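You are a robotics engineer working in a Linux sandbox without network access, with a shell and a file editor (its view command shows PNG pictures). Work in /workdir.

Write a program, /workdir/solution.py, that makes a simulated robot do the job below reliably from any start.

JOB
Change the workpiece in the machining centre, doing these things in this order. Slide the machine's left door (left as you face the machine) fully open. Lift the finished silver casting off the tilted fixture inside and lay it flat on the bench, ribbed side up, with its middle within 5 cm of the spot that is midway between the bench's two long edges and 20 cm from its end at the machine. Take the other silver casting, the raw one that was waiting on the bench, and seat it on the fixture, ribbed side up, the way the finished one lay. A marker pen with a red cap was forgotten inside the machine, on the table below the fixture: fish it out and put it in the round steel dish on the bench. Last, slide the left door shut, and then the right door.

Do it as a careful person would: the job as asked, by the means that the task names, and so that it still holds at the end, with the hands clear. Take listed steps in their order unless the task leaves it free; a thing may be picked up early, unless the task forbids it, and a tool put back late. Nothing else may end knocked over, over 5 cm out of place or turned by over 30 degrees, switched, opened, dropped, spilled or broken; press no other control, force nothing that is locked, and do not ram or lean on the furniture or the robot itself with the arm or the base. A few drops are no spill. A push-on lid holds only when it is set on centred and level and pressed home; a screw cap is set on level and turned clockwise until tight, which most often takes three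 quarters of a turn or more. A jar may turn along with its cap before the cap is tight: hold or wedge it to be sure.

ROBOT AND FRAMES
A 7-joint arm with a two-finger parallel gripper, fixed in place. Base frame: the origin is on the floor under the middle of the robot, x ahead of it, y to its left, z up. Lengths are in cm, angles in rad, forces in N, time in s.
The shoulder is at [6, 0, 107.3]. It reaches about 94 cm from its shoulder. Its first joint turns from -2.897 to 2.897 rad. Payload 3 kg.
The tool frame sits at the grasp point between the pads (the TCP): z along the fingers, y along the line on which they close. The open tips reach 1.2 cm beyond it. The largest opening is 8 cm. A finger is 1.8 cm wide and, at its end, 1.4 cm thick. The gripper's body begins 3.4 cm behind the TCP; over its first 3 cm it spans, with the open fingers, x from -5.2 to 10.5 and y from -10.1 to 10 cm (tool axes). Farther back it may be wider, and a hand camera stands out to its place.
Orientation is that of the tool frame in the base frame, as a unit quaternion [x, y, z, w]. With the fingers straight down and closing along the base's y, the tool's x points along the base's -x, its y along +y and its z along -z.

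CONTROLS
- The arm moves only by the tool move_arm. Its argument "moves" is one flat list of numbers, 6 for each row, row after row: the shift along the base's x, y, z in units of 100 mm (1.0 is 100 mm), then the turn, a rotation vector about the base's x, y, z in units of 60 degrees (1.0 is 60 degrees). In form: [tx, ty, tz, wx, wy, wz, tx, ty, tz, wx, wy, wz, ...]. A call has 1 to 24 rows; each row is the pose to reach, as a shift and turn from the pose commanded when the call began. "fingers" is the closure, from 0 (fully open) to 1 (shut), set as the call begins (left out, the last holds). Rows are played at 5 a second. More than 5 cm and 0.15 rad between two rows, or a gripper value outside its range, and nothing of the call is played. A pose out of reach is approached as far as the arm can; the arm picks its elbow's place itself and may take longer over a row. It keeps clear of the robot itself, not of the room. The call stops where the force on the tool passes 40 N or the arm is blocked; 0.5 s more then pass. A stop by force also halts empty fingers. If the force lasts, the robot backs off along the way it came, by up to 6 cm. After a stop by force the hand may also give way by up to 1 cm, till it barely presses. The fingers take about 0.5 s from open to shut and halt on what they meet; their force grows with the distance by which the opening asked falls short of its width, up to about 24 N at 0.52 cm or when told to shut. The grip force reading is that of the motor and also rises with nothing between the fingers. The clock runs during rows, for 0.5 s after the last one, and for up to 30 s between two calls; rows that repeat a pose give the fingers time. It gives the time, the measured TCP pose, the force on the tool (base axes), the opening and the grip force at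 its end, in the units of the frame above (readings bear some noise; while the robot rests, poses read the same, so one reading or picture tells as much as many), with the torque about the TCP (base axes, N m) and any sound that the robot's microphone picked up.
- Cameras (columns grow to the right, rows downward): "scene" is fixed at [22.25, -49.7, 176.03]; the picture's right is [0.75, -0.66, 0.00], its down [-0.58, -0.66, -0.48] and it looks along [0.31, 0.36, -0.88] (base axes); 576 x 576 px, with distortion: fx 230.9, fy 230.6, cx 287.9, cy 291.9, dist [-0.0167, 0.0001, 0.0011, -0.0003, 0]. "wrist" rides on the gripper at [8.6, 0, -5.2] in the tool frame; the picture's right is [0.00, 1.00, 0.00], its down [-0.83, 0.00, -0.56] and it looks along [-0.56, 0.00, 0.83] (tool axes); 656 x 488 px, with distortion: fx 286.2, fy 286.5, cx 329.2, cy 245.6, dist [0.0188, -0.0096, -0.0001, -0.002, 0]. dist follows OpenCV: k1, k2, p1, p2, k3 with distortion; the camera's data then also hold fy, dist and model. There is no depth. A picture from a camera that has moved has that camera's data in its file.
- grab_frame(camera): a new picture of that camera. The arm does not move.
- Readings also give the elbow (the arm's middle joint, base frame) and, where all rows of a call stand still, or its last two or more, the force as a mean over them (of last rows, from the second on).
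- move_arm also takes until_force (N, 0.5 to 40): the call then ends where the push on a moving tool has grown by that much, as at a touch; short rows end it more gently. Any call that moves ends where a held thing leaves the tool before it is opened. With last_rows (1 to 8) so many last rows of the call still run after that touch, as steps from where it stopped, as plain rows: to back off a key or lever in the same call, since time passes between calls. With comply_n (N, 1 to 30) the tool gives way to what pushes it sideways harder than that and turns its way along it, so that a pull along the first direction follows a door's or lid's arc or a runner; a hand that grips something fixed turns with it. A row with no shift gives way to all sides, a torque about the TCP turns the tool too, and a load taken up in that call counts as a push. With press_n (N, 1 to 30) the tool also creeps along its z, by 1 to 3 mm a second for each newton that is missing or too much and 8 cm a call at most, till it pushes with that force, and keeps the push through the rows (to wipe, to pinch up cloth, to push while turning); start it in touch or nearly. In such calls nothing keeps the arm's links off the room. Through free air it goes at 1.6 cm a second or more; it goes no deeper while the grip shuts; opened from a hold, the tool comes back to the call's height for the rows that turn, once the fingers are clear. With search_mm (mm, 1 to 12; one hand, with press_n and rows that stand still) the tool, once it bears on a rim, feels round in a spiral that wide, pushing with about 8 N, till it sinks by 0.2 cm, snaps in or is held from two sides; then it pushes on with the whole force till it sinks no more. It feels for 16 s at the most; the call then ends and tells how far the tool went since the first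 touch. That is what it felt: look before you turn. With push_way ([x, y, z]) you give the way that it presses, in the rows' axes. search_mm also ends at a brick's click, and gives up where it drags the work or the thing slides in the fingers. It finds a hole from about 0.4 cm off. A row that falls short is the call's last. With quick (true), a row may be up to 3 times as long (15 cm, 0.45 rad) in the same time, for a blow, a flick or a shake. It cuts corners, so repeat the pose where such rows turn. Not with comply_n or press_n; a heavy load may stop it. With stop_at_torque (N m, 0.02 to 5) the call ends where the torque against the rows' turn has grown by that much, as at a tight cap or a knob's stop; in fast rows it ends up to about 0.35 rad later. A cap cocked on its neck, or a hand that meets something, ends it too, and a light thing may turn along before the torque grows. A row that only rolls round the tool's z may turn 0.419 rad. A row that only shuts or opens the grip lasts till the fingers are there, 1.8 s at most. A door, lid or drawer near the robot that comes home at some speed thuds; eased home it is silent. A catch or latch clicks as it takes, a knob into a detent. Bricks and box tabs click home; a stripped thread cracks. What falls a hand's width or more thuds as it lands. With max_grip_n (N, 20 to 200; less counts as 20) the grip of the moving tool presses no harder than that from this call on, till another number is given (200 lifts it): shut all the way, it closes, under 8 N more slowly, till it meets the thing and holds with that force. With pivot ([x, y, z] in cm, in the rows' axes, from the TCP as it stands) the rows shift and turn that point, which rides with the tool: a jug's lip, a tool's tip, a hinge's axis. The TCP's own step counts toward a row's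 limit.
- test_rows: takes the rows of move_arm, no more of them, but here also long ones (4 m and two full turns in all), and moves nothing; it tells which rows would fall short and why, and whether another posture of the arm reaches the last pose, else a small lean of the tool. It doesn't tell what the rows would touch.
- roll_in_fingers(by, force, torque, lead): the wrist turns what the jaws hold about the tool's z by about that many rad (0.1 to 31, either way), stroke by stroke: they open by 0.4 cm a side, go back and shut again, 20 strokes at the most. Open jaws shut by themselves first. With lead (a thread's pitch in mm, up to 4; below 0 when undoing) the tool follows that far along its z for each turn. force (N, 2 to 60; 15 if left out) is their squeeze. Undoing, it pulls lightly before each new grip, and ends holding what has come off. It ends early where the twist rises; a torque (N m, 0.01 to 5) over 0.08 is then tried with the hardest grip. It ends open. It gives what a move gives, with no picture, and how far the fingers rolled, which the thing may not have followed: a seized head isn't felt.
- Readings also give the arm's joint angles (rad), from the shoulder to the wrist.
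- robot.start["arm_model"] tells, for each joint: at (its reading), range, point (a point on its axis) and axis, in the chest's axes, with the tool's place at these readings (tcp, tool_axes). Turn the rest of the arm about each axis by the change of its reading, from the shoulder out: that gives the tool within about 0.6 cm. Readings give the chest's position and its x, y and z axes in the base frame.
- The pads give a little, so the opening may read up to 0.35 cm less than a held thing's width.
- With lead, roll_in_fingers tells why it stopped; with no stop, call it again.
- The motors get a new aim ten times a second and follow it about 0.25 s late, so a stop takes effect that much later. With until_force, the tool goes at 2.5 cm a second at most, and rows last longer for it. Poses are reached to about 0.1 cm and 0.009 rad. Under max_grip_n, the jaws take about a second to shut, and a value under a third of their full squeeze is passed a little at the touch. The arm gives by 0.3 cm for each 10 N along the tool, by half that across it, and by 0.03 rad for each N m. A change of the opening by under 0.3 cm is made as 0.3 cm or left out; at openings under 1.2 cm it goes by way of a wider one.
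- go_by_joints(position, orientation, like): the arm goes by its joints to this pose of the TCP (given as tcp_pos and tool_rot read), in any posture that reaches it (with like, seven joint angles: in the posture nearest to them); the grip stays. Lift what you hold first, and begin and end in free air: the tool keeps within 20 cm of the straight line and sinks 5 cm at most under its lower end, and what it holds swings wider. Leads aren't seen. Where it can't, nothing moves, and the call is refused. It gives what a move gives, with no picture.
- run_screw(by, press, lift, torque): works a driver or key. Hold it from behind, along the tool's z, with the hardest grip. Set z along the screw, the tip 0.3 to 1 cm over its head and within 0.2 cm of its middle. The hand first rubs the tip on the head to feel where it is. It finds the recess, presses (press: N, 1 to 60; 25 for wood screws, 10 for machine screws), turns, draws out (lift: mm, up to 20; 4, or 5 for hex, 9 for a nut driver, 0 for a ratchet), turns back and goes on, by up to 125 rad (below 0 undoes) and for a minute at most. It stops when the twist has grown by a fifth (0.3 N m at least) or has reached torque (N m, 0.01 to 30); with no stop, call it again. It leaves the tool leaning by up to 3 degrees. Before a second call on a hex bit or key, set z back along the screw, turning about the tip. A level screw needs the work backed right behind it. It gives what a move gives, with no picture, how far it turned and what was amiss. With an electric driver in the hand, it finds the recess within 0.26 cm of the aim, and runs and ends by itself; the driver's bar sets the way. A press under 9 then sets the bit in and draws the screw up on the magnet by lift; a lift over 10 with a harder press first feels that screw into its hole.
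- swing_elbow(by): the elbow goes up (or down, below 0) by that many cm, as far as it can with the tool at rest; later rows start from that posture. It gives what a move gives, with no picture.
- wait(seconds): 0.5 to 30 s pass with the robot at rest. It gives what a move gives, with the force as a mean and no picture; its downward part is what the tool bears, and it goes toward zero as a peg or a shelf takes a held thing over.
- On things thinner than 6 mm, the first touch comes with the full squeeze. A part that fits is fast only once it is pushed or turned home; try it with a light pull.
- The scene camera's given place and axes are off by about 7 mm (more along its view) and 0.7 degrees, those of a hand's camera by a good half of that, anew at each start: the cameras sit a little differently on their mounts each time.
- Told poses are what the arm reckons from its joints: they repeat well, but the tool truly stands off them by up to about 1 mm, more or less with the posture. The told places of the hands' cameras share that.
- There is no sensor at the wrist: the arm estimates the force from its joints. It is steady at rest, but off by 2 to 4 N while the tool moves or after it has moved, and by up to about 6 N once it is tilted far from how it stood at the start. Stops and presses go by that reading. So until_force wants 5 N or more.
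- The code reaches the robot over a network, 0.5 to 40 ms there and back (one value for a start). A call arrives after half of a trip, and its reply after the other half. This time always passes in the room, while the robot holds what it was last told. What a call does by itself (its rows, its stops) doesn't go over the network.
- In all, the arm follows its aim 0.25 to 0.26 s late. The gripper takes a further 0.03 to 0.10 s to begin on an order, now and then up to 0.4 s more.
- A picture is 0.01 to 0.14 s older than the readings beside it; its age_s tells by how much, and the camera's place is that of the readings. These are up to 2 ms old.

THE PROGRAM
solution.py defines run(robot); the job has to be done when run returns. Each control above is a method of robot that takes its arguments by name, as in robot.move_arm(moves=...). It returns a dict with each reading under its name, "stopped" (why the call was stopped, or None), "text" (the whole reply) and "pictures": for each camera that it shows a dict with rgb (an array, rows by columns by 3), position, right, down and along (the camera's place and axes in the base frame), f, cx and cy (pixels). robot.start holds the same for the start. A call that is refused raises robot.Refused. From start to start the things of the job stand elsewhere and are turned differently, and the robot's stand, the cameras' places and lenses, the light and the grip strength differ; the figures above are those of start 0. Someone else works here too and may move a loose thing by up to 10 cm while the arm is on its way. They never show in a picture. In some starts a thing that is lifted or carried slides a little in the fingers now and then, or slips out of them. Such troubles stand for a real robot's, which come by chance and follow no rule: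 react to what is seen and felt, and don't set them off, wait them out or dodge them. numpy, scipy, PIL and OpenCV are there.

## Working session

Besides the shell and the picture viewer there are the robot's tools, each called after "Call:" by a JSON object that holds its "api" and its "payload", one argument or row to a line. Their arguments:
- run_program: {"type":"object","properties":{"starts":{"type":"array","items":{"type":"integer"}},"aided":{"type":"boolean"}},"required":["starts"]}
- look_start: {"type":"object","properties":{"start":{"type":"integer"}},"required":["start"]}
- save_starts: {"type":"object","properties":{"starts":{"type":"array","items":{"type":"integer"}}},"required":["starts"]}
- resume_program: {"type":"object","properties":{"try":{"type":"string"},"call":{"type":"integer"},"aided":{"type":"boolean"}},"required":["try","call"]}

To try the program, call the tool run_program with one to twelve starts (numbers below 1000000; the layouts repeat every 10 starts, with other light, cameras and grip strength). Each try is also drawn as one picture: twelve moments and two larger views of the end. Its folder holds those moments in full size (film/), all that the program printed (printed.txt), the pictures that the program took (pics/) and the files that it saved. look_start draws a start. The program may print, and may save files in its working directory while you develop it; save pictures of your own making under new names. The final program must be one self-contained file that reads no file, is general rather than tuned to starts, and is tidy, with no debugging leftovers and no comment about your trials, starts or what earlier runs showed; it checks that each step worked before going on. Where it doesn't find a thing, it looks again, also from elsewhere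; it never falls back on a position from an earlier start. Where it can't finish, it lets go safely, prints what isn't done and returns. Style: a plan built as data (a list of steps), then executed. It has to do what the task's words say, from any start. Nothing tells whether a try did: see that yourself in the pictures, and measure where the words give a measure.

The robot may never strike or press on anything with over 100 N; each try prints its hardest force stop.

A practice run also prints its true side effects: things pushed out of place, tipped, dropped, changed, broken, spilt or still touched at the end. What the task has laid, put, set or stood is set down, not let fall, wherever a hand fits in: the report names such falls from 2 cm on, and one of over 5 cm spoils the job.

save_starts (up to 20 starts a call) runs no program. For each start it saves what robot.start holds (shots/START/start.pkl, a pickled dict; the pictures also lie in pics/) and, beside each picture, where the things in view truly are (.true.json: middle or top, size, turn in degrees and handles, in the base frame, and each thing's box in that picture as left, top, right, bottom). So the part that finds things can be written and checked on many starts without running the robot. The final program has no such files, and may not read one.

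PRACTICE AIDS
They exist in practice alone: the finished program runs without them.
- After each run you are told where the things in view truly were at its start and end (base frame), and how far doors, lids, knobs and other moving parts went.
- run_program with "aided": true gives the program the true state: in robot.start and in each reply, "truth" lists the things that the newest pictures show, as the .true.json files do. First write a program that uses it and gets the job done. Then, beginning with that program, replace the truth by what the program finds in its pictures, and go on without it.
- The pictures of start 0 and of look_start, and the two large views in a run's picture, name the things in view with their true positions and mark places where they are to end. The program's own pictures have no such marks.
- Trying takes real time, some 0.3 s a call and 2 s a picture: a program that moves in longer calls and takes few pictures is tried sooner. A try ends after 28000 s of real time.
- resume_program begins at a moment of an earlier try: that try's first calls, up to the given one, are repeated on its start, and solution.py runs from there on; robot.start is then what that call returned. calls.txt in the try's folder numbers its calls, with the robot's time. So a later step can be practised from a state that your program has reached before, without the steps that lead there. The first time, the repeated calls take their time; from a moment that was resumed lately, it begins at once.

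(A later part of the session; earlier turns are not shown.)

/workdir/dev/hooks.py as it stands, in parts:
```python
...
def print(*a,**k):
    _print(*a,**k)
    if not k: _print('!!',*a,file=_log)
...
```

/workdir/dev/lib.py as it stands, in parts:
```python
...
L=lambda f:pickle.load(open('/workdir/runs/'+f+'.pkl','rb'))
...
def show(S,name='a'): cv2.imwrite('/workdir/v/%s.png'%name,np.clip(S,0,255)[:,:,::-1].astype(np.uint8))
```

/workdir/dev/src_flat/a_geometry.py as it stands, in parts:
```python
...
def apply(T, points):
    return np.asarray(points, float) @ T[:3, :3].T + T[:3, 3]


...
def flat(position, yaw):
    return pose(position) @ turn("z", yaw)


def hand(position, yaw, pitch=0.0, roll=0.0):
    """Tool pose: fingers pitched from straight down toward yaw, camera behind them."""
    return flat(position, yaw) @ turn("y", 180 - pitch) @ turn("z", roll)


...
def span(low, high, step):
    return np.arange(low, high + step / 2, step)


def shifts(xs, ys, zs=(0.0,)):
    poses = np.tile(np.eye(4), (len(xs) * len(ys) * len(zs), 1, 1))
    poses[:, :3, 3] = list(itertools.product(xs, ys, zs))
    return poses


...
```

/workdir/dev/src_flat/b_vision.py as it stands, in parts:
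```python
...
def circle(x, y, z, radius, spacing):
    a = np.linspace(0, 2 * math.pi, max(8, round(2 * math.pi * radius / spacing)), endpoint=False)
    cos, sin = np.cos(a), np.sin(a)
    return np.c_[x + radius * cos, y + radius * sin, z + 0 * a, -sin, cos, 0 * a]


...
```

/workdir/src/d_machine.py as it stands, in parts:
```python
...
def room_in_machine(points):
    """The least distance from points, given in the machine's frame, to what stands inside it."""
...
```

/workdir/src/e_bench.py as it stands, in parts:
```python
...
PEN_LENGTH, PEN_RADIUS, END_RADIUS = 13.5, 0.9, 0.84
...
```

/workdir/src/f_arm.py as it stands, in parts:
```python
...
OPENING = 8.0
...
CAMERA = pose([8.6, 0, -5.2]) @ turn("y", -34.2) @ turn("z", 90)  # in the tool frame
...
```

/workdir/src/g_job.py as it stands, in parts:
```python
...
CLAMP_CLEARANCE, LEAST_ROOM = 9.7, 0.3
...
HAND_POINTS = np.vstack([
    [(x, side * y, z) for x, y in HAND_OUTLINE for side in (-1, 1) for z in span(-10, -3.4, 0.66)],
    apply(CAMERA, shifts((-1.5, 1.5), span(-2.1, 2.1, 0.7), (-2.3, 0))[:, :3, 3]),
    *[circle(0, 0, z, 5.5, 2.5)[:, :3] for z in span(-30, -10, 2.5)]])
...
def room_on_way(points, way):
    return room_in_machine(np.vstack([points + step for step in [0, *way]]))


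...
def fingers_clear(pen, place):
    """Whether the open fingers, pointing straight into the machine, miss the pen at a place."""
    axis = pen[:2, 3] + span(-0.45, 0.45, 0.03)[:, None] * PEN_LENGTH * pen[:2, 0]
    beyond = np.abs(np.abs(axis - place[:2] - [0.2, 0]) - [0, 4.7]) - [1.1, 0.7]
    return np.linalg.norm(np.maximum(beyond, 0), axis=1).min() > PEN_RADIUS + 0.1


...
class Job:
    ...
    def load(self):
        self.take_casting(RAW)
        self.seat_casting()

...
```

```bash
cd /workdir/dev; cat t48.py; cat e24.py; cat r.py; cat res.py; cat mk.sh; cat hooks.py
```

```text
exec(open('lib.py').read())
P0=[(30.3,-2.9,-90),(32.1,-7.3,43),(32.6,1.2,-41),(29.8,0.1,-42),(33.0,11.6,43),(31.0,3.7,-70),(32.0,9.3,43),(32.6,2.0,-42),(33.5,10.5,-8),(29.6,-11.5,-82)]
rng=np.random.default_rng(0); bad=[]; n=0; per=np.zeros(10)
for k,(x,y,a) in enumerate(P0):
    for _ in range(30):
        d=rng.uniform(3,10); t=rng.normal(-30,40); p=np.array([x,y,92.9])+d*toward(t); yaw=a+rng.normal(0,4)
        if p[0]<27.5 or p[1]-6.75*abs(toward(yaw)[1])<-21.6: continue
        n+=1; pen=flat(p,yaw)
        try: pen_catch(pen)
        except StepFailed:
            if not pen_grips(pen): bad.append((k,p[0],p[1],yaw)); per[k]+=1
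print(n,len(bad),per)
for b in bad: print('%d X %.1f Y %.1f yaw %.0f'%b,end=' | ')
pickle.dump(bad,open('bad.pkl','wb'))

def run(robot):
    spy=Spy(robot); job=Job(spy); arm=job.arm
    cam=np.array(robot.start['pictures']['scene']['position']) if 'scene' in robot.start.get('pictures',{}) else np.array([22.25,-49.7,176.03])
    arm.set_jaws(8)
    p=np.array([24.,-41,156])
    def ori(p,which,yaw):
        v=unit(p-cam); z=toward(yaw); z=unit(z-v*(z@v))
        if which=='y+': y=v; x=np.cross(y,z)
        if which=='y-': y=-v; x=np.cross(y,z)
        if which=='x+': x=v; y=np.cross(z,x)
        if which=='x-': x=-v; y=np.cross(z,x)
        R=np.column_stack([x,y,z]); return pose(p+5*z,R)
    for w in ('x+','y+','y-','x-'):
        try:
            T=ori(p,w,-50); print(w,wrist_turn(T),stretch(T))
            arm.move(T); arm.rest(); spy.grab_frame(camera='scene')
        except StepFailed as e: print(w,e)
import base64
STATE=_pk.loads(base64.b64decode(b'gASVDwYAAAAAAAB9lCiMB21hY2hpbmWUjBZudW1weS5fY29yZS5tdWx0aWFycmF5lIwMX3JlY29uc3RydWN0lJOUjAVudW1weZSMB25kYXJyYXmUk5RLAIWUQwFilIeUUpQoSwFLBEsEhpRoBYwFZHR5cGWUk5SMAmY4lImIh5RSlChLA4wBPJROTk5K/////0r/////SwB0lGKJQ4DtWoDNYK7mP6HMd5zTkuY/AAAAAAAAAAB07v3rMxNDQKHMd5zTkua/7VqAzWCu5j8AAAAAAAAAAJS7m4VDqSHAAAAAAAAAAAAAAAAAAAAAAP///////+8/AAAAAAAAAAAAAAAAAAAAAAAAAAAAAAAAAAAAAAAAAAAAAAAAAADwP5R0lGKMBHNlYXSUaARoB0sAhZRoCYeUUpQoSwFLBEsEhpRoEYlDgKDMd5zTkua/MnsUeE6U4j/10uSozQTav/Kihq3crFNA7lqAzWCu5r/XJDLVvH3ivxqAIJIy5dk/93ujlHTqQsAAAAAAAAAAAHdJfPi8WuI/R4cVWX426j///////19fQAAAAAAAAAAAAAAAAAAAAAAAAAAAAAAAAAAAAAAAAPA/lHSUYowFYmVuY2iUaARoB0sAhZRoCYeUUpQoSwFLBEsEhpRoEYlDgFinBVTDs+Y/Gx+zOGmN5j8AAAAAAAAAABLud9SH6FJAGx+zOGmN5r9YpwVUw7PmPwAAAAAAAAAAnICXE6HNR0AAAAAAAAAAAAAAAAAAAAAAAAAAAAAA8D8AAAAAAABSQAAAAAAAAAAAAAAAAAAAAAAAAAAAAAAAAAAAAAAAAPA/lHSUYowEZGlzaJRoBGgHSwCFlGgJh5RSlChLAUsESwSGlGgRiUOAWKcFVMOz5j8bH7M4aY3mPwAAAAAAAAAAjtyTdDq7R0AbH7M4aY3mv1inBVTDs+Y/AAAAAAAAAABf9Sc4W0lBQAAAAAAAAAAAAAAAAAAAAAAAAAAAAADwPwAAAAAAAFJAAAAAAAAAAAAAAAAAAAAAAAAAAAAAAAAAAAAAAAAA8D+UdJRijAlzaGFycG5lc3OUaAKMBnNjYWxhcpSTlGgRQwi7OoVcx5/pP5SGlFKUjAVkb29yc5R9lChLAWgtaBFDCDkzMzMzc0ZAlIaUUpRK/////0dARmZmZmZmZnWMBnRoaW5nc5R9lCiMEGZpbmlzaGVkIGNhc3RpbmeUaARoB0sAhZRoCYeUUpQoSwFLBEsEhpRoEYlDgIfNXcOS6uC/uu5SMsEp6z+qRhz0DixhvyvlALDaOU5AOgPvVrsp67+XZinqdergv8eZ0EJ97nM/L5MXJVNHTkCdgww/nsJoPzVyy8si03E/jt4fkOL/7z++AForpV5SQAAAAAAAAAAAAAAAAAAAAAAAAAAAAAAAAAAAAAAAAPA/lHSUYo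wLcmF3IGNhc3RpbmeUaARoB0sAhZRoCYeUUpQoSwFLBEsEhpRoEYlDgEWim/Clnea/PEaNP3aL4j+BMff8cPjZv8PLd8ZjsFNA3YkQMpSj5r9Zz5qU0Y7iv+lNTKUc2tk/PI0gSsjjQsBxaBzgCU1UvzyzKahvUuI/Sc5olko86j8t3gwkAWFfQAAAAAAAAAAAAAAAAAAAAAAAAAAAAAAAAAAAAAAAAPA/lHSUYnWMB2NhcnJpZWSUTowEaGVsZJROjAZwbGFjZWSUj5QoaD9oOJCMB3ZhY2F0ZWSUaARoB0sAhZRoCYeUUpQoSwFLBEsEhpRoEYlDgC8UuabyLuU/6gkW7hH85z//QgE0e3FJP86QbIN0DjpArARhrBL8579GTeSX8i7lPwZCzD08jTU/bwGHSjz0UkAE5DUiUogxv5i6Qg4kNEq/ZEkhQf//7z8tp0fMi2FSQAAAAAAAAAAAAAAAAAAAAAAAAAAAAAAAAAAAAAAAAPA/lHSUYowFdHJhaWyUXZSMBl9tb3VudJRoBGgHSwCFlGgJh5RSlChLAUsGhZRoEYlDMGtN7oYTvto/KwqQG4Qfpj8SlwLwPunQP2yEO+Nwq3U/lUk93zDaUD967olgO0JnP5R0lGKMBV9jYWxslEt7dS4=')); CALL0=123
PLAN=PLAN[5:100]
# res.py run first [last]: writes dev/r.py to resume at PLAN[first]
import sys,pickle,base64
run,k=sys.argv[1],int(sys.argv[2]); last=int(sys.argv[3]) if len(sys.argv)>3 else 99
b=open('/workdir/runs/%s/state%d.pkl'%(run,k),'rb').read()
import re
call=[int(l.split()[-1]) for l in open('/workdir/runs/%s/log.txt'%run) if l.startswith('==')]
st=pickle.loads(b)
open('/workdir/dev/r.py','w').write('import base64\nSTATE=_pk.loads(base64.b64decode(%r)); CALL0=%d\nPLAN=PLAN[%d:%d]\n'%(base64.b64encode(b),st['_call'],k,last+1))
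print('resume at call',st['_call'])
#!/bin/bash
cat /workdir/src/[a-z]_*.py "$@" > /workdir/solution.py

# ======== development hooks (not part of the final program)
import pickle as _pk, time as _tm
np.set_printoptions(precision=2,suppress=True,linewidth=200)
TRUTH={}
_log=open('log.txt','w',buffering=1)
def LOG(*a): print(*a,file=_log)
def six(D): return np.r_[D[:3,3],np.degrees(rotation_between(np.eye(4),D))]
class Spy:
    def __init__(s,r): s.r=r; s.start=r.start; s.Refused=r.Refused; s.n=0; s.arm=None; s.job=None; s.last=r.start; s.note(r.start)
    def note(s,r):
        for t in r.get('truth') or []:
            o=TRUTH.get(t['name'])
            if o and 'centre' in t and t['name'] in ('raw timing cover','marker pen','chip dish','timing cover casting') and (np.linalg.norm(np.subtract(o['centre'],t['centre']))>0.15): LOG('      truth:',t['name'],t['centre'],t.get('yaw'),t.get('tilt'))
            TRUTH[t['name']]=t
    def __getattr__(s,name):
        f=getattr(s.r,name)
        def g(**k):
            r=f(**k); s.n+=1; s.note(r)
            if name=='grab_frame':
                p=dict(r['pictures'][k['camera']]); p['truth']=dict(TRUTH); p['width']=s.last['gripper_width']
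                p['T']=pose(s.last['tcp_pos'],Rotation.from_quat(s.last['tool_rot']).as_matrix()); p['mount']=None if s.arm is None else s.arm.mount_error
                p['machine']=getattr(s.job,'machine',None)
                _pk.dump(p,open('%s%03d.pkl'%(k['camera'][0],s.n),'wb')); LOG('  #%d picture'%s.n)
            elif 'tcp_pos' in r:
                s.last=r
                LOG('  #%d %s t=%.1f'%(s.n,name[:5],r['time']),r['tcp_pos'],'F',r['force'],'w',r['gripper_width'],r['grasp_force'],'q',np.round(r['joint angles'],1),'el',(np.round(apply(inverse(s.job.machine),r['elbow'])) if s.job is not None and s.job.machine is not None else '[]'),(r['stopped'] or '')[11:50],' '.join(l for l in r['text'].split('\n') if 'sound' in l or 'heard' in l))
            return r
        return g
def _fmt(x):
    if isinstance(x,np.ndarray) and x.shape==(4,4): return 'T%s yaw %.1f tilt %.1f'%(x[:3,3],heading(x[:3,0]),math.degrees(math.acos(min(1,abs(x[2,2])))))
    if isinstance(x,tuple): return ' | '.join(_fmt(y) for y in x)
    if isinstance(x,(float,np.floating)): return '%.2f'%x
    return str(x)[:80]
_depth=[0]
def _logged(f,name):
    def g(*a,**k):
        _depth[0]+=1
        try: r=f(*a,**k)
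        finally: _depth[0]-=1
        if _depth[0]==0: LOG('    >',name,_fmt(r))
        return r
    return g
for _n in 'settle_casting search_casting casting_near casting_in_fingers survey find_door find_bench find_dish dish_near find_pen pen_in_fingers'.split(): globals()[_n]=_logged(globals()[_n],_n)
for _n in ('landing',): setattr(Job,_n,_logged(getattr(Job,_n),_n))
_init=Job.__init__
def _init2(self,robot):
    _init(self,robot); robot.arm=self.arm; robot.job=self
    if STATE:
        self.__dict__.update(STATE); self.arm.mount_error=STATE['_mount']
Job.__init__=_init2
_perform=perform
def perform(job,step,refused):
    LOG('==',step.what,'| call',job.arm.robot.n+CALL0)
    st={k:v for k,v in job.__dict__.items() if k not in('arm','fixture_views')}; st['_mount']=job.arm.mount_error; st['_call']=job.arm.robot.n+CALL0
    _pk.dump(st,open('state%d.pkl'%ALL.index(step),'wb'))
    return _perform(job,step,refused)
ALL=list(PLAN); CALL0=0; STATE=None
_print=print
def print(*a,**k):
    _print(*a,**k)
    if not k: _print('!!',*a,file=_log)
_run=run
def run(robot): _run(Spy(robot))

_sif=Job.see_in_fingers
def _sif2(self):
    v=_sif(self)
    if self.carried!=PEN: LOG('    held: tcp in casting',inverse(self.held)[:3,3],min((six(self.held@G)[3:] for G in RING_GRIPS),key=np.linalg.norm))
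    return v
Job.see_in_fingers=_sif2

_lf=Job.lower_fingers
def _lf2(self,grip,way):
    LOG('    lower',grip[:3,3],'yaw %.0f pitch %.0f run %.0f room %.1f'%(heading(grip[:3,2]),math.degrees(math.acos(-grip[2,2])),way[0,0],room_in_machine(apply(grip,HAND_POINTS))))
    return _lf(self,grip,way)
Job.lower_fingers=_lf2
```

```bash
cd /workdir; sed -n 345,402p src/g_job.py; cat src/e_bench.py
```

```text
    def see_casting_on_fixture(self, name):
        for eye, roll in SURVEY_VIEWS[1:]:
            view = self.look_from(self.at(eye), self.seat[:3, 3], roll)
            rough, _ = search_casting(view, self.seat[:3, 3], 12, SEAT_TILT,
                                      heading(self.seat[:3, 0]) + span(-45, 45, 3))
            for guess, reach in ((self.seat, 1.0), (rough, 1.0), (self.seat, 3.0)):
                T, quality = casting_near(view, guess, reach)
                if self.convincing(quality):
                    self.things[name] = T
                    return T
        raise StepFailed(f"the {name} was not found on the fixture")

    def see_casting_below(self, name):
        view = self.arm.look()
        for reach in (1.0, 3.0):
            T, quality = casting_near(view, self.things[name], reach)
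            if self.convincing(quality):
                self.things[name] = T
                return T
        raise StepFailed(f"the {name} is not where it was seen")

    def grip_casting(self, name, grip):
        """From above a casting, close in on it by eye and grip the whole wall of its bore."""
        arm = self.arm
        self.go_in(backed(self.see_casting_below(name) @ grip, 2.8), step=2)
        casting = self.see_casting_below(name)
        arm.move(backed(casting @ grip, 2.4), step=1)
        arm.feel(backed(casting @ grip, -0.8), 8, step=0.15)
        require(gap(arm.tool, casting @ grip)[0] < 0.6, "the fingers did not get round the wall")
        require(any(within(arm.set_jaws(0), RING_WALL) and arm.squeezes for _ in range(2)),
                "the fingers missed the bore's wall")
        self.take_hold(name, casting)

    def lift_casting(self, T):
        """Lift the casting to a pose, taking its weight first so that it drags on no guide pin."""
        rows = [raised(self.arm.tool, SAG * t) for t in (1 / 3, 2 / 3, 1)]
        end = raised(self.carrying(T), SAG)
        stopped = self.arm.play(rows + [between(rows[-1], end, t) for t in eased(16)])
        require(not stopped, stopped)
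        self.see_in_fingers()

    def way_to_fixture(self, T):
        """Poses from the porch in to above a tool pose on the fixture, passing over the clamps."""
        above = pose(CLAMP_CLEARANCE * self.seat[:3, 2]) @ T
        before = pose(self.machine[:3, :3] @ [-35, 5, 0]) @ above
        if self.carried:
            before = self.station(BEFORE_FIXTURE)
        return [self.station(PORCH, like=T), before, above]

    def take_off_fixture(self, name):
        arm, grip = self.arm, RING_GRIPS[0]
        casting = self.seat if self.fixture_views else self.see_casting_on_fixture(name)
        arm.set_jaws(RING_OPENING)
        porch, *way = self.way_to_fixture(casting @ grip)
        self.travel(porch)
        arm.raise_elbow()
        self.go_in(*way)
# ------------------------------------------------- the bench, the dish, the pen
# The bench's frame lies on its top, at the middle of its end at the machine, with x off that end.

BENCH_TOP, BENCH_WIDTH = 72.0, 76.0
BENCH_FROM_MACHINE = shift(-13.0, 66.0, BENCH_TOP)  # the middle of the area searched for it
SPOT = np.array([-20.0, 0.0, HALF_THICKNESS])
DISH_RADIUS, DISH_HEIGHT = 7.45, 4.2
DISH = np.vstack([circle(0, 0, DISH_HEIGHT, DISH_RADIUS, 0.8), circle(0, 0, 1.2, 6.45, 1.6)])
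ON_SWARF = (0, 0, DISH_HEIGHT + 0.4)  # where a pen lies on what is in the dish
PEN_LENGTH, PEN_RADIUS, END_RADIUS = 13.5, 0.9, 0.84
CAP_MIDDLE, PLUG = 4.35, -6.45  # a pen's red parts; its frame lies at its middle, x toward its cap


def patch(along, across):
    return np.array(list(itertools.product(along, across)))


CAP, BARREL = span(2.3, 6.4, 0.82), span(-5.6, 1.5, 1.18)
PEN_PATCHES = [  # 0 for red or 1 for white, weight, places along and across the pen
    (0, 0.5, patch(CAP, (-0.55, 0, 0.55))),
    (0, 0.5, patch([PLUG], (-0.4, 0, 0.4))),
    (0, -0.5, patch(CAP, (-1.35, 1.35))),
    (0, -0.5, patch((-7.2, -5.6, 1.5, 7.2), (-0.4, 0, 0.4))),
    (1, 0.4, patch(BARREL, (-0.55, 0, 0.55))),
    (1, -0.4, patch(BARREL, (-1.35, 1.35)))]


def find_bench(view, guess):
    """The bench's frame from its end and its two long edges, and the weakest one's score."""
    half = BENCH_WIDTH / 2
    edges = [line((0, -half, 0), (0, half, 0), 2.5), line((0, -half, 0), (-50, -half, 0), 1.7),
             line((0, half, 0), (-50, half, 0), 1.7)]
    for reach, angle, blur in ((16, 8, 3.0), (1.6, 1.0, 1.0)):
        near = span(-reach, reach, reach / 16)
        poses = combine(guess, shifts(near, near), turns("z", span(-angle, angle, angle / 5)))
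        guess = poses[view.match(poses, np.vstack(edges), blur).argmax()]
    return guess, min(view.match(guess[None], edge, 1.0)[0] for edge in edges)


def dish_near(view, T):
    """The dish within a centimetre of a pose, and its score."""
    near = span(-1, 1, 0.1)
    poses = combine(T, shifts(near, near))
    scores = view.match(poses, DISH, max(0.7, 0.1 * view.scale(T[:3, 3])))
    return poses[scores.argmax()], scores.max()


def find_dish(view, bench, castings):
    """The dish anywhere on the bench's nearer half, and its score."""
    xs, ys = span(-70, 0, 0.5), span(-BENCH_WIDTH / 2, BENCH_WIDTH / 2, 0.5)
    poses = combine(bench, shifts(xs, ys))
    scores = (view.match(poses, DISH, 2.0) * away_from(poses, castings)).reshape(len(xs), len(ys))
    return max((dish_near(view, T) for T in poses[peaks(scores, 4)]), key=lambda fit: fit[1])


def room_beside(outline, castings, dish):
    """The least distance on the bench from an outline to the castings and to the dish."""
    outline = np.float32(outline[:, :2])
    points = [(p, 0.0) for T in castings for p in apply(T, RIM[::2])] + [(dish[:3, 3], DISH_RADIUS)]
    return min(-cv2.pointPolygonTest(outline, tuple(p[:2]), True) - r for p, r in points)


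def pen_colours(view):
    """How red and how white each pixel is."""
    rgb = cv2.GaussianBlur(view.rgb, (0, 0), 0.8)
    red = (rgb[..., 0] - rgb[..., 1:].max(axis=2)) / (rgb[..., 0] + 15)
    return np.clip(red * 2.5 - 0.25, 0, 1), np.log(rgb.min(axis=2) + 12)


def best_pen(view, poses):
    """The one of the poses at which the picture looks most like the pen, and its score."""
    colours = pen_colours(view)
    middle, along = poses[:, None, :3, 3], poses[:, None, :3, 0]
    sight = middle - view.place[:3, 3]
    across = unit(np.cross(along, sight))
    facing, receding = np.cross(along, across), np.sign((along * sight).sum(axis=2, keepdims=True))
    scores = np.zeros((2, len(poses)))
    for colour, weight, places in PEN_PATCHES:
        x, y = places[:, :1], places[:, 1:]
        bulge = np.sqrt(np.maximum(END_RADIUS ** 2 - y ** 2, 0))
        z = np.where(x * receding < -PEN_LENGTH / 2, -bulge, bulge)  # the near end shows its face
        pixels = view.project(middle + x * along + y * across + z * facing)
        pixels = np.clip(pixels, 0, np.array(view.grey.shape[::-1]) - 1)
        scores[colour] += weight * view.sample(colours[colour], pixels).mean(axis=1)
    total = scores[0] + np.minimum(scores[1], scores[0])
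    return poses[total.argmax()], total.max()


def find_pen(view, height):
    """The pen lying level at a height, from the red patches in a picture."""
    red = np.uint8(pen_colours(view)[0] > 0.5) * view.free
    _, _, stats, middles = cv2.connectedComponentsWithStats(red)
    spots = [pose(view.cast(p, height)) for p in middles[1:][stats[1:, cv2.CC_STAT_AREA] > 20]]
    if not spots:
        return None, 0.0
    near = span(-1, 1, 0.5)
    T, _ = best_pen(view, combine(spots, shifts(near, near), turns("z", span(0, 355, 5)),
                                  shifts((-CAP_MIDDLE, -PLUG), [0])))
    near = span(-0.6, 0.6, 0.1)
    return best_pen(view, combine(T, shifts(near, near), turns("z", span(-6, 6, 1))))


def red_end(view):
    """The middle of the pen's end that faces the camera from between the fingers, or None."""
    red = np.uint8(pen_colours(view)[0] > 0.5)
    red[:, np.abs(np.arange(red.shape[1]) - view.middle[0]) > 130] = 0
    for outline in cv2.findContours(red, cv2.RETR_EXTERNAL, cv2.CHAIN_APPROX_SIMPLE)[0]:
        cv2.fillConvexPoly(red, cv2.convexHull(outline), 1)  # a sheen may whiten a part of it
    _, size, _, pixel = cv2.minMaxLoc(cv2.distanceTransform(red, cv2.DIST_L2, 5))
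    if size < view.focal[0] * END_RADIUS / np.linalg.norm(CAMERA[:3, 3]):
        return None
    return apply(view.place, np.append(pixel - view.middle, view.focal[0]) * END_RADIUS / size)


def pen_in_fingers(view, tool, held):
    """The pen in the grip, where it may have swung or slid."""
    expected, end = tool @ held, red_end(view)
    axis = expected[:3, 0] * np.sign(expected[:3, 0] @ view.place[:3, 2])
    if end is None or axis @ unit(tool[:3, 3] - view.place[:3, 3]) < 0.93:
        return expected
    pinch = expected[:3, 3] + axis * (axis @ (tool - expected)[:3, 3])
    along = unit(pinch - end + axis * max(0, 3 - axis @ (pinch - end)))
    swing = Rotation.from_rotvec(np.cross(axis, along)).as_matrix()
    return pose(end + PEN_LENGTH / 2 * along, swing @ expected[:3, :3])
```

```bash
cd /workdir/dev; cat lib.py | head -40; cat > t49.py <<'E'
exec(open('lib.py').read())
bad=pickle.load(open('bad.pkl','rb'))
SL=np.vstack([
 [(s*x,y,z) for x,z in ((2.3,-3.4),(2.7,-4.2),(3,-5),(3.1,-7),(3.1,-10)) for s in (-1,1) for y in span(-10.4,10.4,1.3)],
 [(-5.4,y,z) for y in (-1.7,1.7) for z in span(-8.3,-4.4,1.3)],
 apply(CAMERA, shifts((-1.5, 1.5), span(-1.5, 1.5, 0.75), (-2.5, 0))[:, :3, 3]),
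 *[circle(0, 0, z, 5.5, 2.5)[:, :3] for z in span(-30, -10, 2.5)]])
for nm,H in (('now',HAND_POINTS),('slim',SL)):
  for pitch,roll in ((35,0),(40,180),(45,180),(50,180),(55,180)):
    out=[]
    for Y in span(-14,20,4):
        best=None
        for X in span(30,44,0.2):
            T=hand([X,Y,93.65],0,pitch,roll)
            if room_in_machine(apply(T,H))>0.3: best=X
            else: break
        out.append(best)
    print(nm,pitch,roll,' '.join('%5.1f'%(b or 0) for b in out))
for b in bad: print('%d X %.1f Y %.1f yaw %.0f'%b,end=' | ')
E
python3 t49.py
```

```text
import pickle,sys,glob,json,time
for f in sorted(glob.glob('/workdir/src/[a-z]_*.py')): exec(compile(open(f).read(),f,'exec'))
np.set_printoptions(precision=2,suppress=True,linewidth=170)
L=lambda f:pickle.load(open('/workdir/runs/'+f+'.pkl','rb'))
def six(D): return np.r_[D[:3,3],np.degrees(rotation_between(np.eye(4),D))]
CAL=pickle.load(open('/workdir/dev/cal.pkl','rb'))
def MF(r):
    c=L(r+'/w005')['truth']['timing cover casting']['centre']
    return flat([c[0],c[1],0],-45)@shift(-49.2,-8.05)
def V(r,i):
    p=L(r+'/w%03d'%i); return View(p,p['width']).corrected(CAL[r][1] if r in CAL else p['mount'])
def ortho(v,T,half,ppc):
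    g=(np.arange(int(2*half*ppc))+0.5)/ppc-half
    X,Y=np.meshgrid(g,-g); P=apply(T,np.dstack([X,Y,0*X]))
    return v.sample(v.rgb,v.project(P))
def show(S,name='a'): cv2.imwrite('/workdir/v/%s.png'%name,np.clip(S,0,255)[:,:,::-1].astype(np.uint8))
now 35 0   0.0  34.6  34.6  34.6  34.6  34.6  34.6  34.6  34.6
now 40 180   0.0  35.0  35.0   0.0   0.0   0.0  35.0  35.0  35.0
now 45 180   0.0  36.6  36.6  30.4  30.4  30.4  36.6  36.6  36.6
now 50 180   0.0  30.6  30.6  30.6  30.6  30.6  30.6  30.6  30.6
now 55 180   0.0  30.4  30.4  30.4  30.4  30.4  30.4  30.4  30.4
slim 35 0   0.0  34.6  34.6  34.6  34.6  34.6  34.6  34.6  34.6
slim 40 180   0.0  35.6  35.6  30.0  30.0  30.0  35.6  35.6  35.6
slim 45 180   0.0  37.0  37.0  31.0  31.0  31.0  37.0  37.0  37.0
slim 50 180   0.0  38.2  38.2  31.8  31.8  31.8  38.2  38.2  38.2
slim 55 180   0.0  39.4  39.4  32.8  32.8  32.8  39.4  39.4  39.4
0 X 36.4 Y -7.2 yaw -87 | 0 X 37.5 Y -1.9 yaw -93 | 0 X 35.8 Y -10.7 yaw -90 | 0 X 37.3 Y -8.5 yaw -95 | 0 X 35.3 Y -1.9 yaw -91 | 0 X 36.9 Y -6.1 yaw -93 | 0 X 36.9 Y -10.3 yaw -89 | 0 X 36.4 Y -7.8 yaw -91 | 0 X 37.8 Y -5.8 yaw -89 | 0 X 35.5 Y -6.6 yaw -87 | 0 X 37.5 Y -2.7 yaw -89 | 0 X 38.4 Y 1.5 yaw -82 | 0 X 35.5 Y -4.2 yaw -88 | 0 X 37.1 Y -4.9 yaw -91 | 0 X 35.8 Y -11.2 yaw -86 | 0 X 35.6 Y 3.5 yaw -89 | 0 X 36.3 Y -8.9 yaw -94 | 0 X 38.3 Y -3.6 yaw -88 | 1 X 41.2 Y -10.6 yaw 47 | 1 X 37.6 Y -14.7 yaw 38 | 1 X 37.1 Y -15.4 yaw 45 | 1 X 36.8 Y -15.6 yaw 49 | 1 X 41.8 Y -6.7 yaw 43 | 1 X 34.3 Y -13.8 yaw 39 | 1 X 39.4 Y -12.3 yaw 40 | 1 X 37.1 Y -13.4 yaw 43 | 1 X 40.7 Y -10.1 yaw 43 | 1 X 37.4 Y -13.9 yaw 42 | 1 X 39.8 Y -12.1 yaw 43 | 2 X 42.2 Y 3.5 yaw -41 | 2 X 42.3 Y 1.6 yaw -43 | 2 X 40.7 Y -3.5 yaw -43 | 2 X 40.7 Y 4.4 yaw -42 | 2 X 41.5 Y 3.2 yaw -45 | 2 X 41.1 Y 1.8 yaw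 -44 | 2 X 39.7 Y -4.2 yaw -47 | 4 X 42.0 Y 11.4 yaw 44 | 4 X 41.0 Y 7.8 yaw 40 | 4 X 40.9 Y 9.4 yaw 46 | 4 X 42.6 Y 8.9 yaw 45 | 4 X 42.5 Y 14.3 yaw 41 | 4 X 41.2 Y 7.3 yaw 47 | 4 X 40.8 Y 13.3 yaw 46 | 5 X 39.6 Y -0.4 yaw -68 | 5 X 39.7 Y 0.9 yaw -68 | 5 X 37.5 Y 3.9 yaw -75 | 5 X 36.3 Y -0.8 yaw -86 | 5 X 37.5 Y 0.5 yaw -73 | 5 X 39.6 Y 1.9 yaw -77 | 5 X 40.0 Y 6.9 yaw -69 | 5 X 37.4 Y 2.3 yaw -67 | 5 X 40.7 Y 1.3 yaw -77 | 5 X 37.2 Y 9.5 yaw -69 | 6 X 39.5 Y 7.8 yaw 48 | 6 X 40.9 Y 6.7 yaw 43 | 6 X 39.8 Y 6.6 yaw 46 | 6 X 40.3 Y 10.1 yaw 47 | 7 X 40.8 Y -1.6 yaw -37 | 7 X 41.1 Y -0.8 yaw -42 | 7 X 40.6 Y -0.2 yaw -47 | 7 X 42.1 Y 3.9 yaw -43 | 7 X 41.6 Y 5.4 yaw -40 | 7 X 40.6 Y 4.9 yaw -46 | 8 X 43.3 Y 9.1 yaw -4 | 8 X 43.4 Y 11.2 yaw -1 | 8 X 42.8 Y 7.0 yaw -5 | 9 X 37.6 Y -15.0 yaw -75 | 9 X 37.6 Y -9.0 yaw -87 | 9 X 36.0 Y -10.9 yaw -82 | 9 X 36.7 Y -14.4 yaw -78 | 9 X 36.4 Y -11.2 yaw -79 | 9 X 35.5 Y -14.7 yaw -80 | 9 X 35.9 Y -14.6 yaw -81 | 9 X 38.4 Y -8.8 yaw -78 | 9 X 38.0 Y -12.0 yaw -84 | 9 X 39.0 Y -12.9 yaw -83 | 9 X 37.9 Y -12.0 yaw -80 | 
```

```bash
cd /workdir/dev; cat > t50.py <<'E'
exec(open('lib.py').read())
bad=pickle.load(open('bad.pkl','rb'))
SL=np.vstack([
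 [(s*x,y,z) for x,z in ((2.3,-3.4),(2.7,-4.2),(3,-5),(3.1,-6),(3.1,-7),(3.1,-8.5),(3.1,-10)) for s in (-1,1) for y in span(-10.4,10.4,1.3)],
 [(-5.4,y,z) for y in (-1.7,1.7) for z in span(-8.3,-4.4,1.3)],
 [(x,y,z) for x,z in ((7.3,-6.2),(9.47,-4.86),(10.9,-7),(8.65,-8.45)) for y in (-1.5,1.5)],
 *[circle(0, 0, z, 5.5, 2.5)[:, :3] for z in span(-30, -10, 2.5)]])
WAY=np.array([(-18, 0, 12), (-12, 0, 7), (-12, 0, 2.6), (-6,0,2.6), (-1.8, 0, 2.6)])
def catch(pen,att,mind):
    middle, inward = pen[:3, 3] + [0, 0, 0.75], pen[:3, 0] * np.sign(pen[0, 0])
    pinches = [middle - back * inward + [0, aside, 0] for back in span(-2, 7.2, 0.2) for aside in span(-2.7, 2.7, 0.3)]
    pinches.sort(key=lambda place: np.linalg.norm(place - middle))
    catches = [(p, OPENING) for p in pinches if inward[0] > 0.5 and fingers_clear(pen, p)]
    catches += [(middle + side * PEN_LENGTH / 2 * inward + [depth, 0, 0], 0) for depth in span(mind, 2.4, 0.2)[::-1] for side in (-1, 1)]
    for place, opening in catches:
        T = hand(place, 0, *att)
        if room_on_way(apply(T, SL), WAY) > LEAST_ROOM: return place,opening
for att in ((50,180),):
    n=0
    for k,x,y,a in bad:
        pen=flat([x,y,92.9],a); c=catch(pen,att,0.4)
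        n+=c is not None
        print('%d X %.1f Y %.1f yaw %.0f'%(k,x,y,a), '-' if c is None else ('pinch' if c[1] else 'hook', (c[0]-pen[:3,3])[:2], c[0][:2]))
    print(att,n,len(bad))
E
python3 t50.py
```

```text
0 X 36.4 Y -7.2 yaw -87 -
0 X 37.5 Y -1.9 yaw -93 ('hook', array([ 1.47, -6.74]), array([38.95, -8.65]))
0 X 35.8 Y -10.7 yaw -90 -
0 X 37.3 Y -8.5 yaw -95 -
0 X 35.3 Y -1.9 yaw -91 ('hook', array([ 2.34, -6.75]), array([37.63, -8.62]))
0 X 36.9 Y -6.1 yaw -93 -
0 X 36.9 Y -10.3 yaw -89 -
0 X 36.4 Y -7.8 yaw -91 -
0 X 37.8 Y -5.8 yaw -89 -
0 X 35.5 Y -6.6 yaw -87 -
0 X 37.5 Y -2.7 yaw -89 ('hook', array([ 1.52, -6.75]), array([38.98, -9.49]))
0 X 38.4 Y 1.5 yaw -82 -
0 X 35.5 Y -4.2 yaw -88 -
0 X 37.1 Y -4.9 yaw -91 -
0 X 35.8 Y -11.2 yaw -86 -
0 X 35.6 Y 3.5 yaw -89 ('hook', array([2.31, 6.75]), array([37.94, 10.22]))
0 X 36.3 Y -8.9 yaw -94 -
0 X 38.3 Y -3.6 yaw -88 ('hook', array([ 0.67, -6.74]), array([ 38.92, -10.31]))
1 X 41.2 Y -10.6 yaw 47 -
1 X 37.6 Y -14.7 yaw 38 -
1 X 37.1 Y -15.4 yaw 45 -
1 X 36.8 Y -15.6 yaw 49 -
1 X 41.8 Y -6.7 yaw 43 ('pinch', array([-2.91, -1.24]), array([38.93, -7.9 ]))
1 X 34.3 Y -13.8 yaw 39 ('pinch', array([1.4 , 2.93]), array([ 35.72, -10.88]))
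1 X 39.4 Y -12.3 yaw 40 ('pinch', array([-0.46,  1.42]), array([ 38.91, -10.86]))
1 X 37.1 Y -13.4 yaw 43 ('pinch', array([0.88, 2.62]), array([ 38.02, -10.79]))
1 X 40.7 Y -10.1 yaw 43 ('pinch', array([-1.77, -0.12]), array([ 38.94, -10.22]))
1 X 37.4 Y -13.9 yaw 42 ('pinch', array([1.34, 3.01]), array([ 38.72, -10.86]))
1 X 39.8 Y -12.1 yaw 43 -
2 X 42.2 Y 3.5 yaw -41 ('pinch', array([-4.97,  5.85]), array([37.24,  9.35]))
2 X 42.3 Y 1.6 yaw -43 -
2 X 40.7 Y -3.5 yaw -43 -
2 X 40.7 Y 4.4 yaw -42 ('pinch', array([-4.14,  4.97]), array([36.53,  9.41]))
2 X 41.5 Y 3.2 yaw -45 ('pinch', array([-4.98,  6.12]), array([36.54,  9.33]))
2 X 41.1 Y 1.8 yaw -44 -
2 X 39.7 Y -4.2 yaw -47 -
4 X 42.0 Y 11.4 yaw 44 ('pinch', array([-3.03, -1.11]), array([38.94, 10.29]))
4 X 41.0 Y 7.8 yaw 40 -
4 X 40.9 Y 9.4 yaw 46 -
4 X 42.6 Y 8.9 yaw 45 -
4 X 42.5 Y 14.3 yaw 41 ('pinch', array([-3.45, -1.25]), array([39.05, 13.08]))
4 X 41.2 Y 7.3 yaw 47 -
4 X 40.8 Y 13.3 yaw 46 ('pinch', array([-1.8 , -0.37]), array([38.99, 12.94]))
5 X 39.6 Y -0.4 yaw -68 -
5 X 39.7 Y 0.9 yaw -68 -
5 X 37.5 Y 3.9 yaw -75 ('hook', array([0.67, 6.53]), array([38.21, 10.39]))
5 X 36.3 Y -0.8 yaw -86 ('hook', array([ 2.72, -6.73]), array([39.  , -7.48]))
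5 X 37.5 Y 0.5 yaw -73 -
5 X 39.6 Y 1.9 yaw -77 -
5 X 40.0 Y 6.9 yaw -69 ('hook', array([-1.04,  6.29]), array([38.96, 13.15]))
5 X 37.4 Y 2.3 yaw -67 -
5 X 40.7 Y 1.3 yaw -77 -
5 X 37.2 Y 9.5 yaw -69 ('hook', array([-0.04,  6.29]), array([37.14, 15.77]))
6 X 39.5 Y 7.8 yaw 48 -
6 X 40.9 Y 6.7 yaw 43 -
6 X 39.8 Y 6.6 yaw 46 -
6 X 40.3 Y 10.1 yaw 47 ('pinch', array([-1.24, -0.11]), array([39.02, 10.02]))
7 X 40.8 Y -1.6 yaw -37 -
7 X 41.1 Y -0.8 yaw -42 -
7 X 40.6 Y -0.2 yaw -47 -
7 X 42.1 Y 3.9 yaw -43 ('pinch', array([-4.56,  5.4 ]), array([37.54,  9.33]))
7 X 41.6 Y 5.4 yaw -40 ('pinch', array([-2.91,  3.95]), array([38.67,  9.33]))
7 X 40.6 Y 4.9 yaw -46 ('pinch', array([-3.21,  4.5 ]), array([37.4 ,  9.43]))
8 X 43.3 Y 9.1 yaw -4 ('pinch', array([-4.39,  0.33]), array([38.93,  9.44]))
8 X 43.4 Y 11.2 yaw -1 ('pinch', array([-4.4 ,  0.05]), array([38.99, 11.24]))
8 X 42.8 Y 7.0 yaw -5 ('pinch', array([-3.79,  2.42]), array([39.03,  9.45]))
9 X 37.6 Y -15.0 yaw -75 ('hook', array([0.67, 6.52]), array([38.28, -8.49]))
9 X 37.6 Y -9.0 yaw -87 -
9 X 36.0 Y -10.9 yaw -82 -
9 X 36.7 Y -14.4 yaw -78 ('hook', array([1.05, 6.61]), array([37.73, -7.82]))
9 X 36.4 Y -11.2 yaw -79 -
9 X 35.5 Y -14.7 yaw -80 ('hook', array([1.21, 6.64]), array([36.74, -8.06]))
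9 X 35.9 Y -14.6 yaw -81 ('hook', array([1.38, 6.67]), array([37.29, -7.96]))
9 X 38.4 Y -8.8 yaw -78 -
9 X 38.0 Y -12.0 yaw -84 -
9 X 39.0 Y -12.9 yaw -83 ('hook', array([-0.03,  6.7 ]), array([38.92, -6.17]))
9 X 37.9 Y -12.0 yaw -80 ('hook', array([1.06, 6.65]), array([39.  , -5.32]))
(50, 180) 34 77
```

```bash
cd /workdir/dev; cat pp.sh; ls ../runs | tail -40 | tr '\n' ' '; ls ../runs/058_start200 ../runs/058_start200/pics | tr '\n' ' '; ./pp.sh 058_start200 2>/dev/null | head -70
```

```text
#!/bin/bash
sed -n '/== put the pen/,$p' /workdir/runs/$1/log.txt | grep -vE ' wait | picture' | sed -E 's/ q \[[^]]*\] el \[[^]]*\]//; s/ move_//; s/ +/ /g; s/ tilt 0.0//; s/the force on the tool changed by/F/' | cut -c1-110 | sed -n "${2:-1},${3:-60}p"
047_start106 047_start107 047_start108 047_start109 049_start107 050_start101 051_start101 052_start100 053_start100 054_start100 055_start100 055_start101 055_start107 055_start109 056_start100 057_start21 058_start200 058_start201 058_start202 058_start203 058_start204 058_start205 058_start206 058_start207 058_start208 058_start209 059_start204 060_start310 060_start311 060_start312 060_start313 060_start314 060_start315 060_start316 060_start317 060_start318 060_start319 060_start320 060_start329 061_start311 ../runs/058_start200: calls.txt film film.png log.txt pics printed.txt solution.py state0.pkl state1.pkl state2.pkl state3.pkl state4.pkl state5.pkl w006.pkl w009.pkl w012.pkl w015.pkl w021.pkl w037.pkl w040.pkl w048.pkl w050.pkl w053.pkl w059.pkl w066.pkl w070.pkl w078.pkl w083.pkl w088.pkl w091.pkl w097.pkl w104.pkl w108.pkl w111.pkl w115.pkl w124.pkl w128.pkl w132.pkl w150.pkl w154.pkl w162.pkl w175.pkl w183.pkl w196.pkl w209.pkl w222.pkl w235.pkl w248.pkl w261.pkl w269.pkl w282.pkl w290.pkl w303.pkl w311.pkl w324.pkl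 w332.pkl w345.pkl w353.pkl w366.pkl  ../runs/058_start200/pics: 000_scene.json 000_scene.png 000_wrist.json 000_wrist.png 007_wrist.json 007_wrist.png 011_wrist.json 011_wrist.png 014_wrist.json 014_wrist.png 018_wrist.json 018_wrist.png 026_wrist.json 026_wrist.png 048_wrist.json 048_wrist.png 052_wrist.json 052_wrist.png 062_wrist.json 062_wrist.png 065_wrist.json 065_wrist.png 068_wrist.json 068_wrist.png 076_wrist.json 076_wrist.png 085_wrist.json 085_wrist.png 090_wrist.json 090_wrist.png 101_wrist.json 101_wrist.png 107_wrist.json 107_wrist.png 113_wrist.json 113_wrist.png 116_wrist.json 116_wrist.png 123_wrist.json 123_wrist.png 132_wrist.json 132_wrist.png 137_wrist.json 137_wrist.png 140_wrist.json 140_wrist.png 144_wrist.json 144_wrist.png 155_wrist.json 155_wrist.png 159_wrist.json 159_wrist.png 164_wrist.json 164_wrist.png 183_wrist.json 183_wrist.png 188_wrist.json 188_wrist.png 197_wrist.json 197_wrist.png 211_wrist.json 211_wrist.png 220_wrist.json 220_wrist.png 234_wrist.json 234_wrist.png 248_wrist.json 248_wrist.png 262_wrist.json 262_wrist.png 276_wrist.json 276_wrist.png 290_wrist.json 290_wrist.png 304_wrist.json 304_wrist.png 312_wrist.json 312_wrist.png 326_wrist.json 326_wrist.png 335_wrist.json 335_wrist.png 348_wrist.json 348_wrist.png 357_wrist.json 357_wrist.png 371_wrist.json 371_wrist.png 379_wrist.json 379_wrist.png 393_wrist.json 393_wrist.png 401_wrist.json 401_wrist.png 415_wrist.json 415_wrist.png == put the pen in the dish | call 124
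 #125 t=288.0 [29.57, -0.36, 129.99] F [-0.6, -0.6, 0.3] w 2.59 0.0 
 #126 t=291.1 [52.73, -23.46, 118.71] F [-0.8, 0.7, 0.9] w 2.59 0.0 
 > find_pen T[ 57.6 -32.12 92.9 ] yaw 45.0 | 1.44
 #129 t=293.6 [52.74, -23.44, 118.7] F [-1.0, 0.5, 0.8] w 7.94 0.1 
 #130 t=297.1 [51.77, -29.4, 105.67] F [-0.9, 0.1, 2.3] w 7.94 0.1 
 > find_pen T[ 57.85 -32.36 92.9 ] yaw 43.0 | 1.49
 lower [30.49 -4.95 93.65] yaw 35 pitch 35 run -6 room 2.1
 #133 t=301.4 [52.12, -29.7, 96.2] F [-1.7, 0.7, 3.5] w 7.94 0.0 
 #134 t=303.7 [56.23, -33.91, 96.29] F [-1.2, 1.2, 1.8] w 7.94 0.1 
 #135 t=305.6 [56.29, -33.95, 93.66] F [-0.6, 0.9, 2.3] w 7.94 0.0 
 #136 t=306.9 [56.28, -33.95, 93.66] F [-0.9, 1.0, 2.1] w 5.67 0.1 
 #137 t=308.0 [56.28, -33.96, 93.66] F [-1.0, 0.9, 2.2] w 5.25 0.1 
 #138 t=309.1 [56.28, -33.95, 93.66] F [-0.9, 0.9, 2.2] w 4.87 0.0 
 #139 t=310.2 [56.28, -33.95, 93.66] F [-0.9, 0.8, 2.2] w 4.44 0.0 
 #140 t=311.4 [56.28, -33.96, 93.66] F [-0.9, 0.9, 2.3] w 4.06 0.1 
 #141 t=312.5 [56.28, -33.95, 93.66] F [-0.9, 0.9, 2.2] w 3.67 0.1 
 #142 t=313.6 [56.28, -33.96, 93.66] F [-0.9, 1.0, 2.2] w 3.25 0.0 
 #143 t=314.7 [56.28, -33.96, 93.66] F [-0.9, 0.8, 2.1] w 2.87 0.1 
 #144 t=315.8 [56.28, -33.95, 93.66] F [-0.9, 0.9, 2.1] w 2.45 0.1 
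 #145 t=317.1 [56.28, -33.95, 93.66] F [-1.0, 1.0, 2.2] w 4.97 0.0 
 #146 t=319.0 [56.26, -33.9, 96.31] F [-0.8, 0.5, 1.4] w 4.97 0.1 
 #147 t=321.4 [52.12, -29.66, 96.19] F [-0.7, 1.7, 2.0] w 4.97 0.1 
 #148 t=324.3 [51.73, -29.45, 105.66] F [0.0, 0.9, 1.4] w 4.97 0.1 
 > find_pen T[ 57.75 -36.05 92.9 ] yaw 32.0 | 0.94
 #151 t=326.8 [51.74, -29.44, 105.64] F [-0.2, 1.0, 1.4] w 7.94 0.2 
 #152 t=329.0 [49.54, -30.89, 105.72] F [-1.5, 0.9, 2.9] w 7.94 0.0 
 > find_pen T[ 57.66 -35.94 92.9 ] yaw 31.0 | 0.89
!! Trouble with 'put the pen in the dish': the pen is not where it was seen
 #156 t=334.8 [52.73, -23.38, 118.64] F [-0.6, -0.6, 1.2] w 7.94 0.0 
 #157 t=338.5 [41.09, -11.87, 124.36] F [0.0, 0.0, -0.8] w 7.94 0.0 
 #158 t=342.2 [29.62, -0.39, 129.94] F [-0.8, 0.3, -0.7] w 7.94 0.2 
 #159 t=343.7 [29.64, -0.41, 130.05] F [-1.2, -0.3, -0.8] w 7.94 0.0 
 #160 t=346.9 [52.72, -23.35, 118.67] F [-0.9, 0.5, 1.1] w 7.94 0.1 
 > find_pen T[ 58.77 -35.79 92.9 ] yaw 42.0 | 0.97
 #163 t=349.2 [52.71, -23.33, 118.65] F [-0.9, 0.4, 1.2] w 7.94 0.1 
 #164 t=352.0 [55.72, -23.26, 105.68] F [-0.6, -0.1, 2.3] w 7.94 0.0 
 #165 t=353.5 [55.71, -23.28, 105.67] F [0.0, 0.3, 2.3] w 0.0 23.8 
 lower [34.54 2.21 93.65] yaw 0 pitch 35 run -12 room 0.4
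 #166 t=356.4 [55.74, -23.2, 96.28] F [-0.7, 0.7, 1.3] w 0.0 23.3 
 #167 t=359.8 [64.13, -31.72, 96.2] F [-1.0, 0.7, 0.7] w 0.0 22.8 
 #168 t=362.0 [64.29, -31.7, 94.19] F [0.5, -1.2, 0.8] w 0.0 23.0 row 7: F 
 #169 t=364.1 [62.98, -31.15, 94.38] F [-1.1, -1.0, 2.5] w 0.0 22.7 row 8: F 
 #170 t=365.2 [63.01, -31.13, 94.32] F [-1.4, -0.9, 4.1] w 0.0 23.2 
 #171 t=367.4 [60.32, -29.94, 97.13] F [-0.3, -0.2, 1.0] w 0.0 23.7 
 #172 t=370.7 [55.74, -23.29, 105.63] F [-0.2, 0.6, 2.0] w 0.0 23.0 
 #173 t=372.2 [55.75, -23.29, 105.63] F [0.0, 0.5, 2.0] w 8.01 0.1 
 > find_pen T[ 58.52 -35.29 92.9 ] yaw 45.0 | 0.82
!! Trouble with 'put the pen in the dish': the pen is not where it was seen
 #177 t=377.5 [52.67, -23.29, 118.72] F [-0.9, 0.8, 0.7] w 8.01 0.0 
 #178 t=381.2 [41.2, -11.84, 124.36] F [-0.9, 0.8, 0.7] w 8.01 0.0 
 #179 t=385.0 [29.62, -0.47, 130.01] F [0.2, 0.5, -0.1] w 8.01 0.2 
 #180 t=386.5 [29.65, -0.45, 130.02] F [0.6, 0.4, 0.2] w 8.01 0.2 
 #181 t=389.6 [52.73, -23.34, 118.65] F [-0.6, 1.7, 0.8] w 8.01 0.0 
 > find_pen T[ 58.39 -36.02 92.9 ] yaw 44.0 | 1.29
 #184 t=391.9 [52.72, -23.3, 118.67] F [-0.8, 1.4, 0.7] w 8.01 0.1 
 #185 t=394.7 [55.51, -23.56, 105.66] F [-1.0, 1.6, 1.9] w 8.01 0.1 
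 #186 t=396.3 [55.51, -23.55, 105.66] F [-1.0, 1.7, 1.9] w 0.0 23.6 
 lower [34.6 1.79 93.65] yaw 0 pitch 35 run -12 room 0.4
 #187 t=399.2 [55.41, -23.62, 96.29] F [-1.5, 1.0, 2.0] w 0.0 23.5 
```

```bash
cd /workdir/dev; cat > t51.py <<'E'
exec(open('lib.py').read())
S=[]
for i in (128,132,150,183):
    p=L('058_start200/w%03d'%i); S.append(p['rgb'])
show(np.vstack([np.hstack(S[:2]),np.hstack(S[2:])]).astype(float))
E
python3 t51.py
```

```text
(no output)
```

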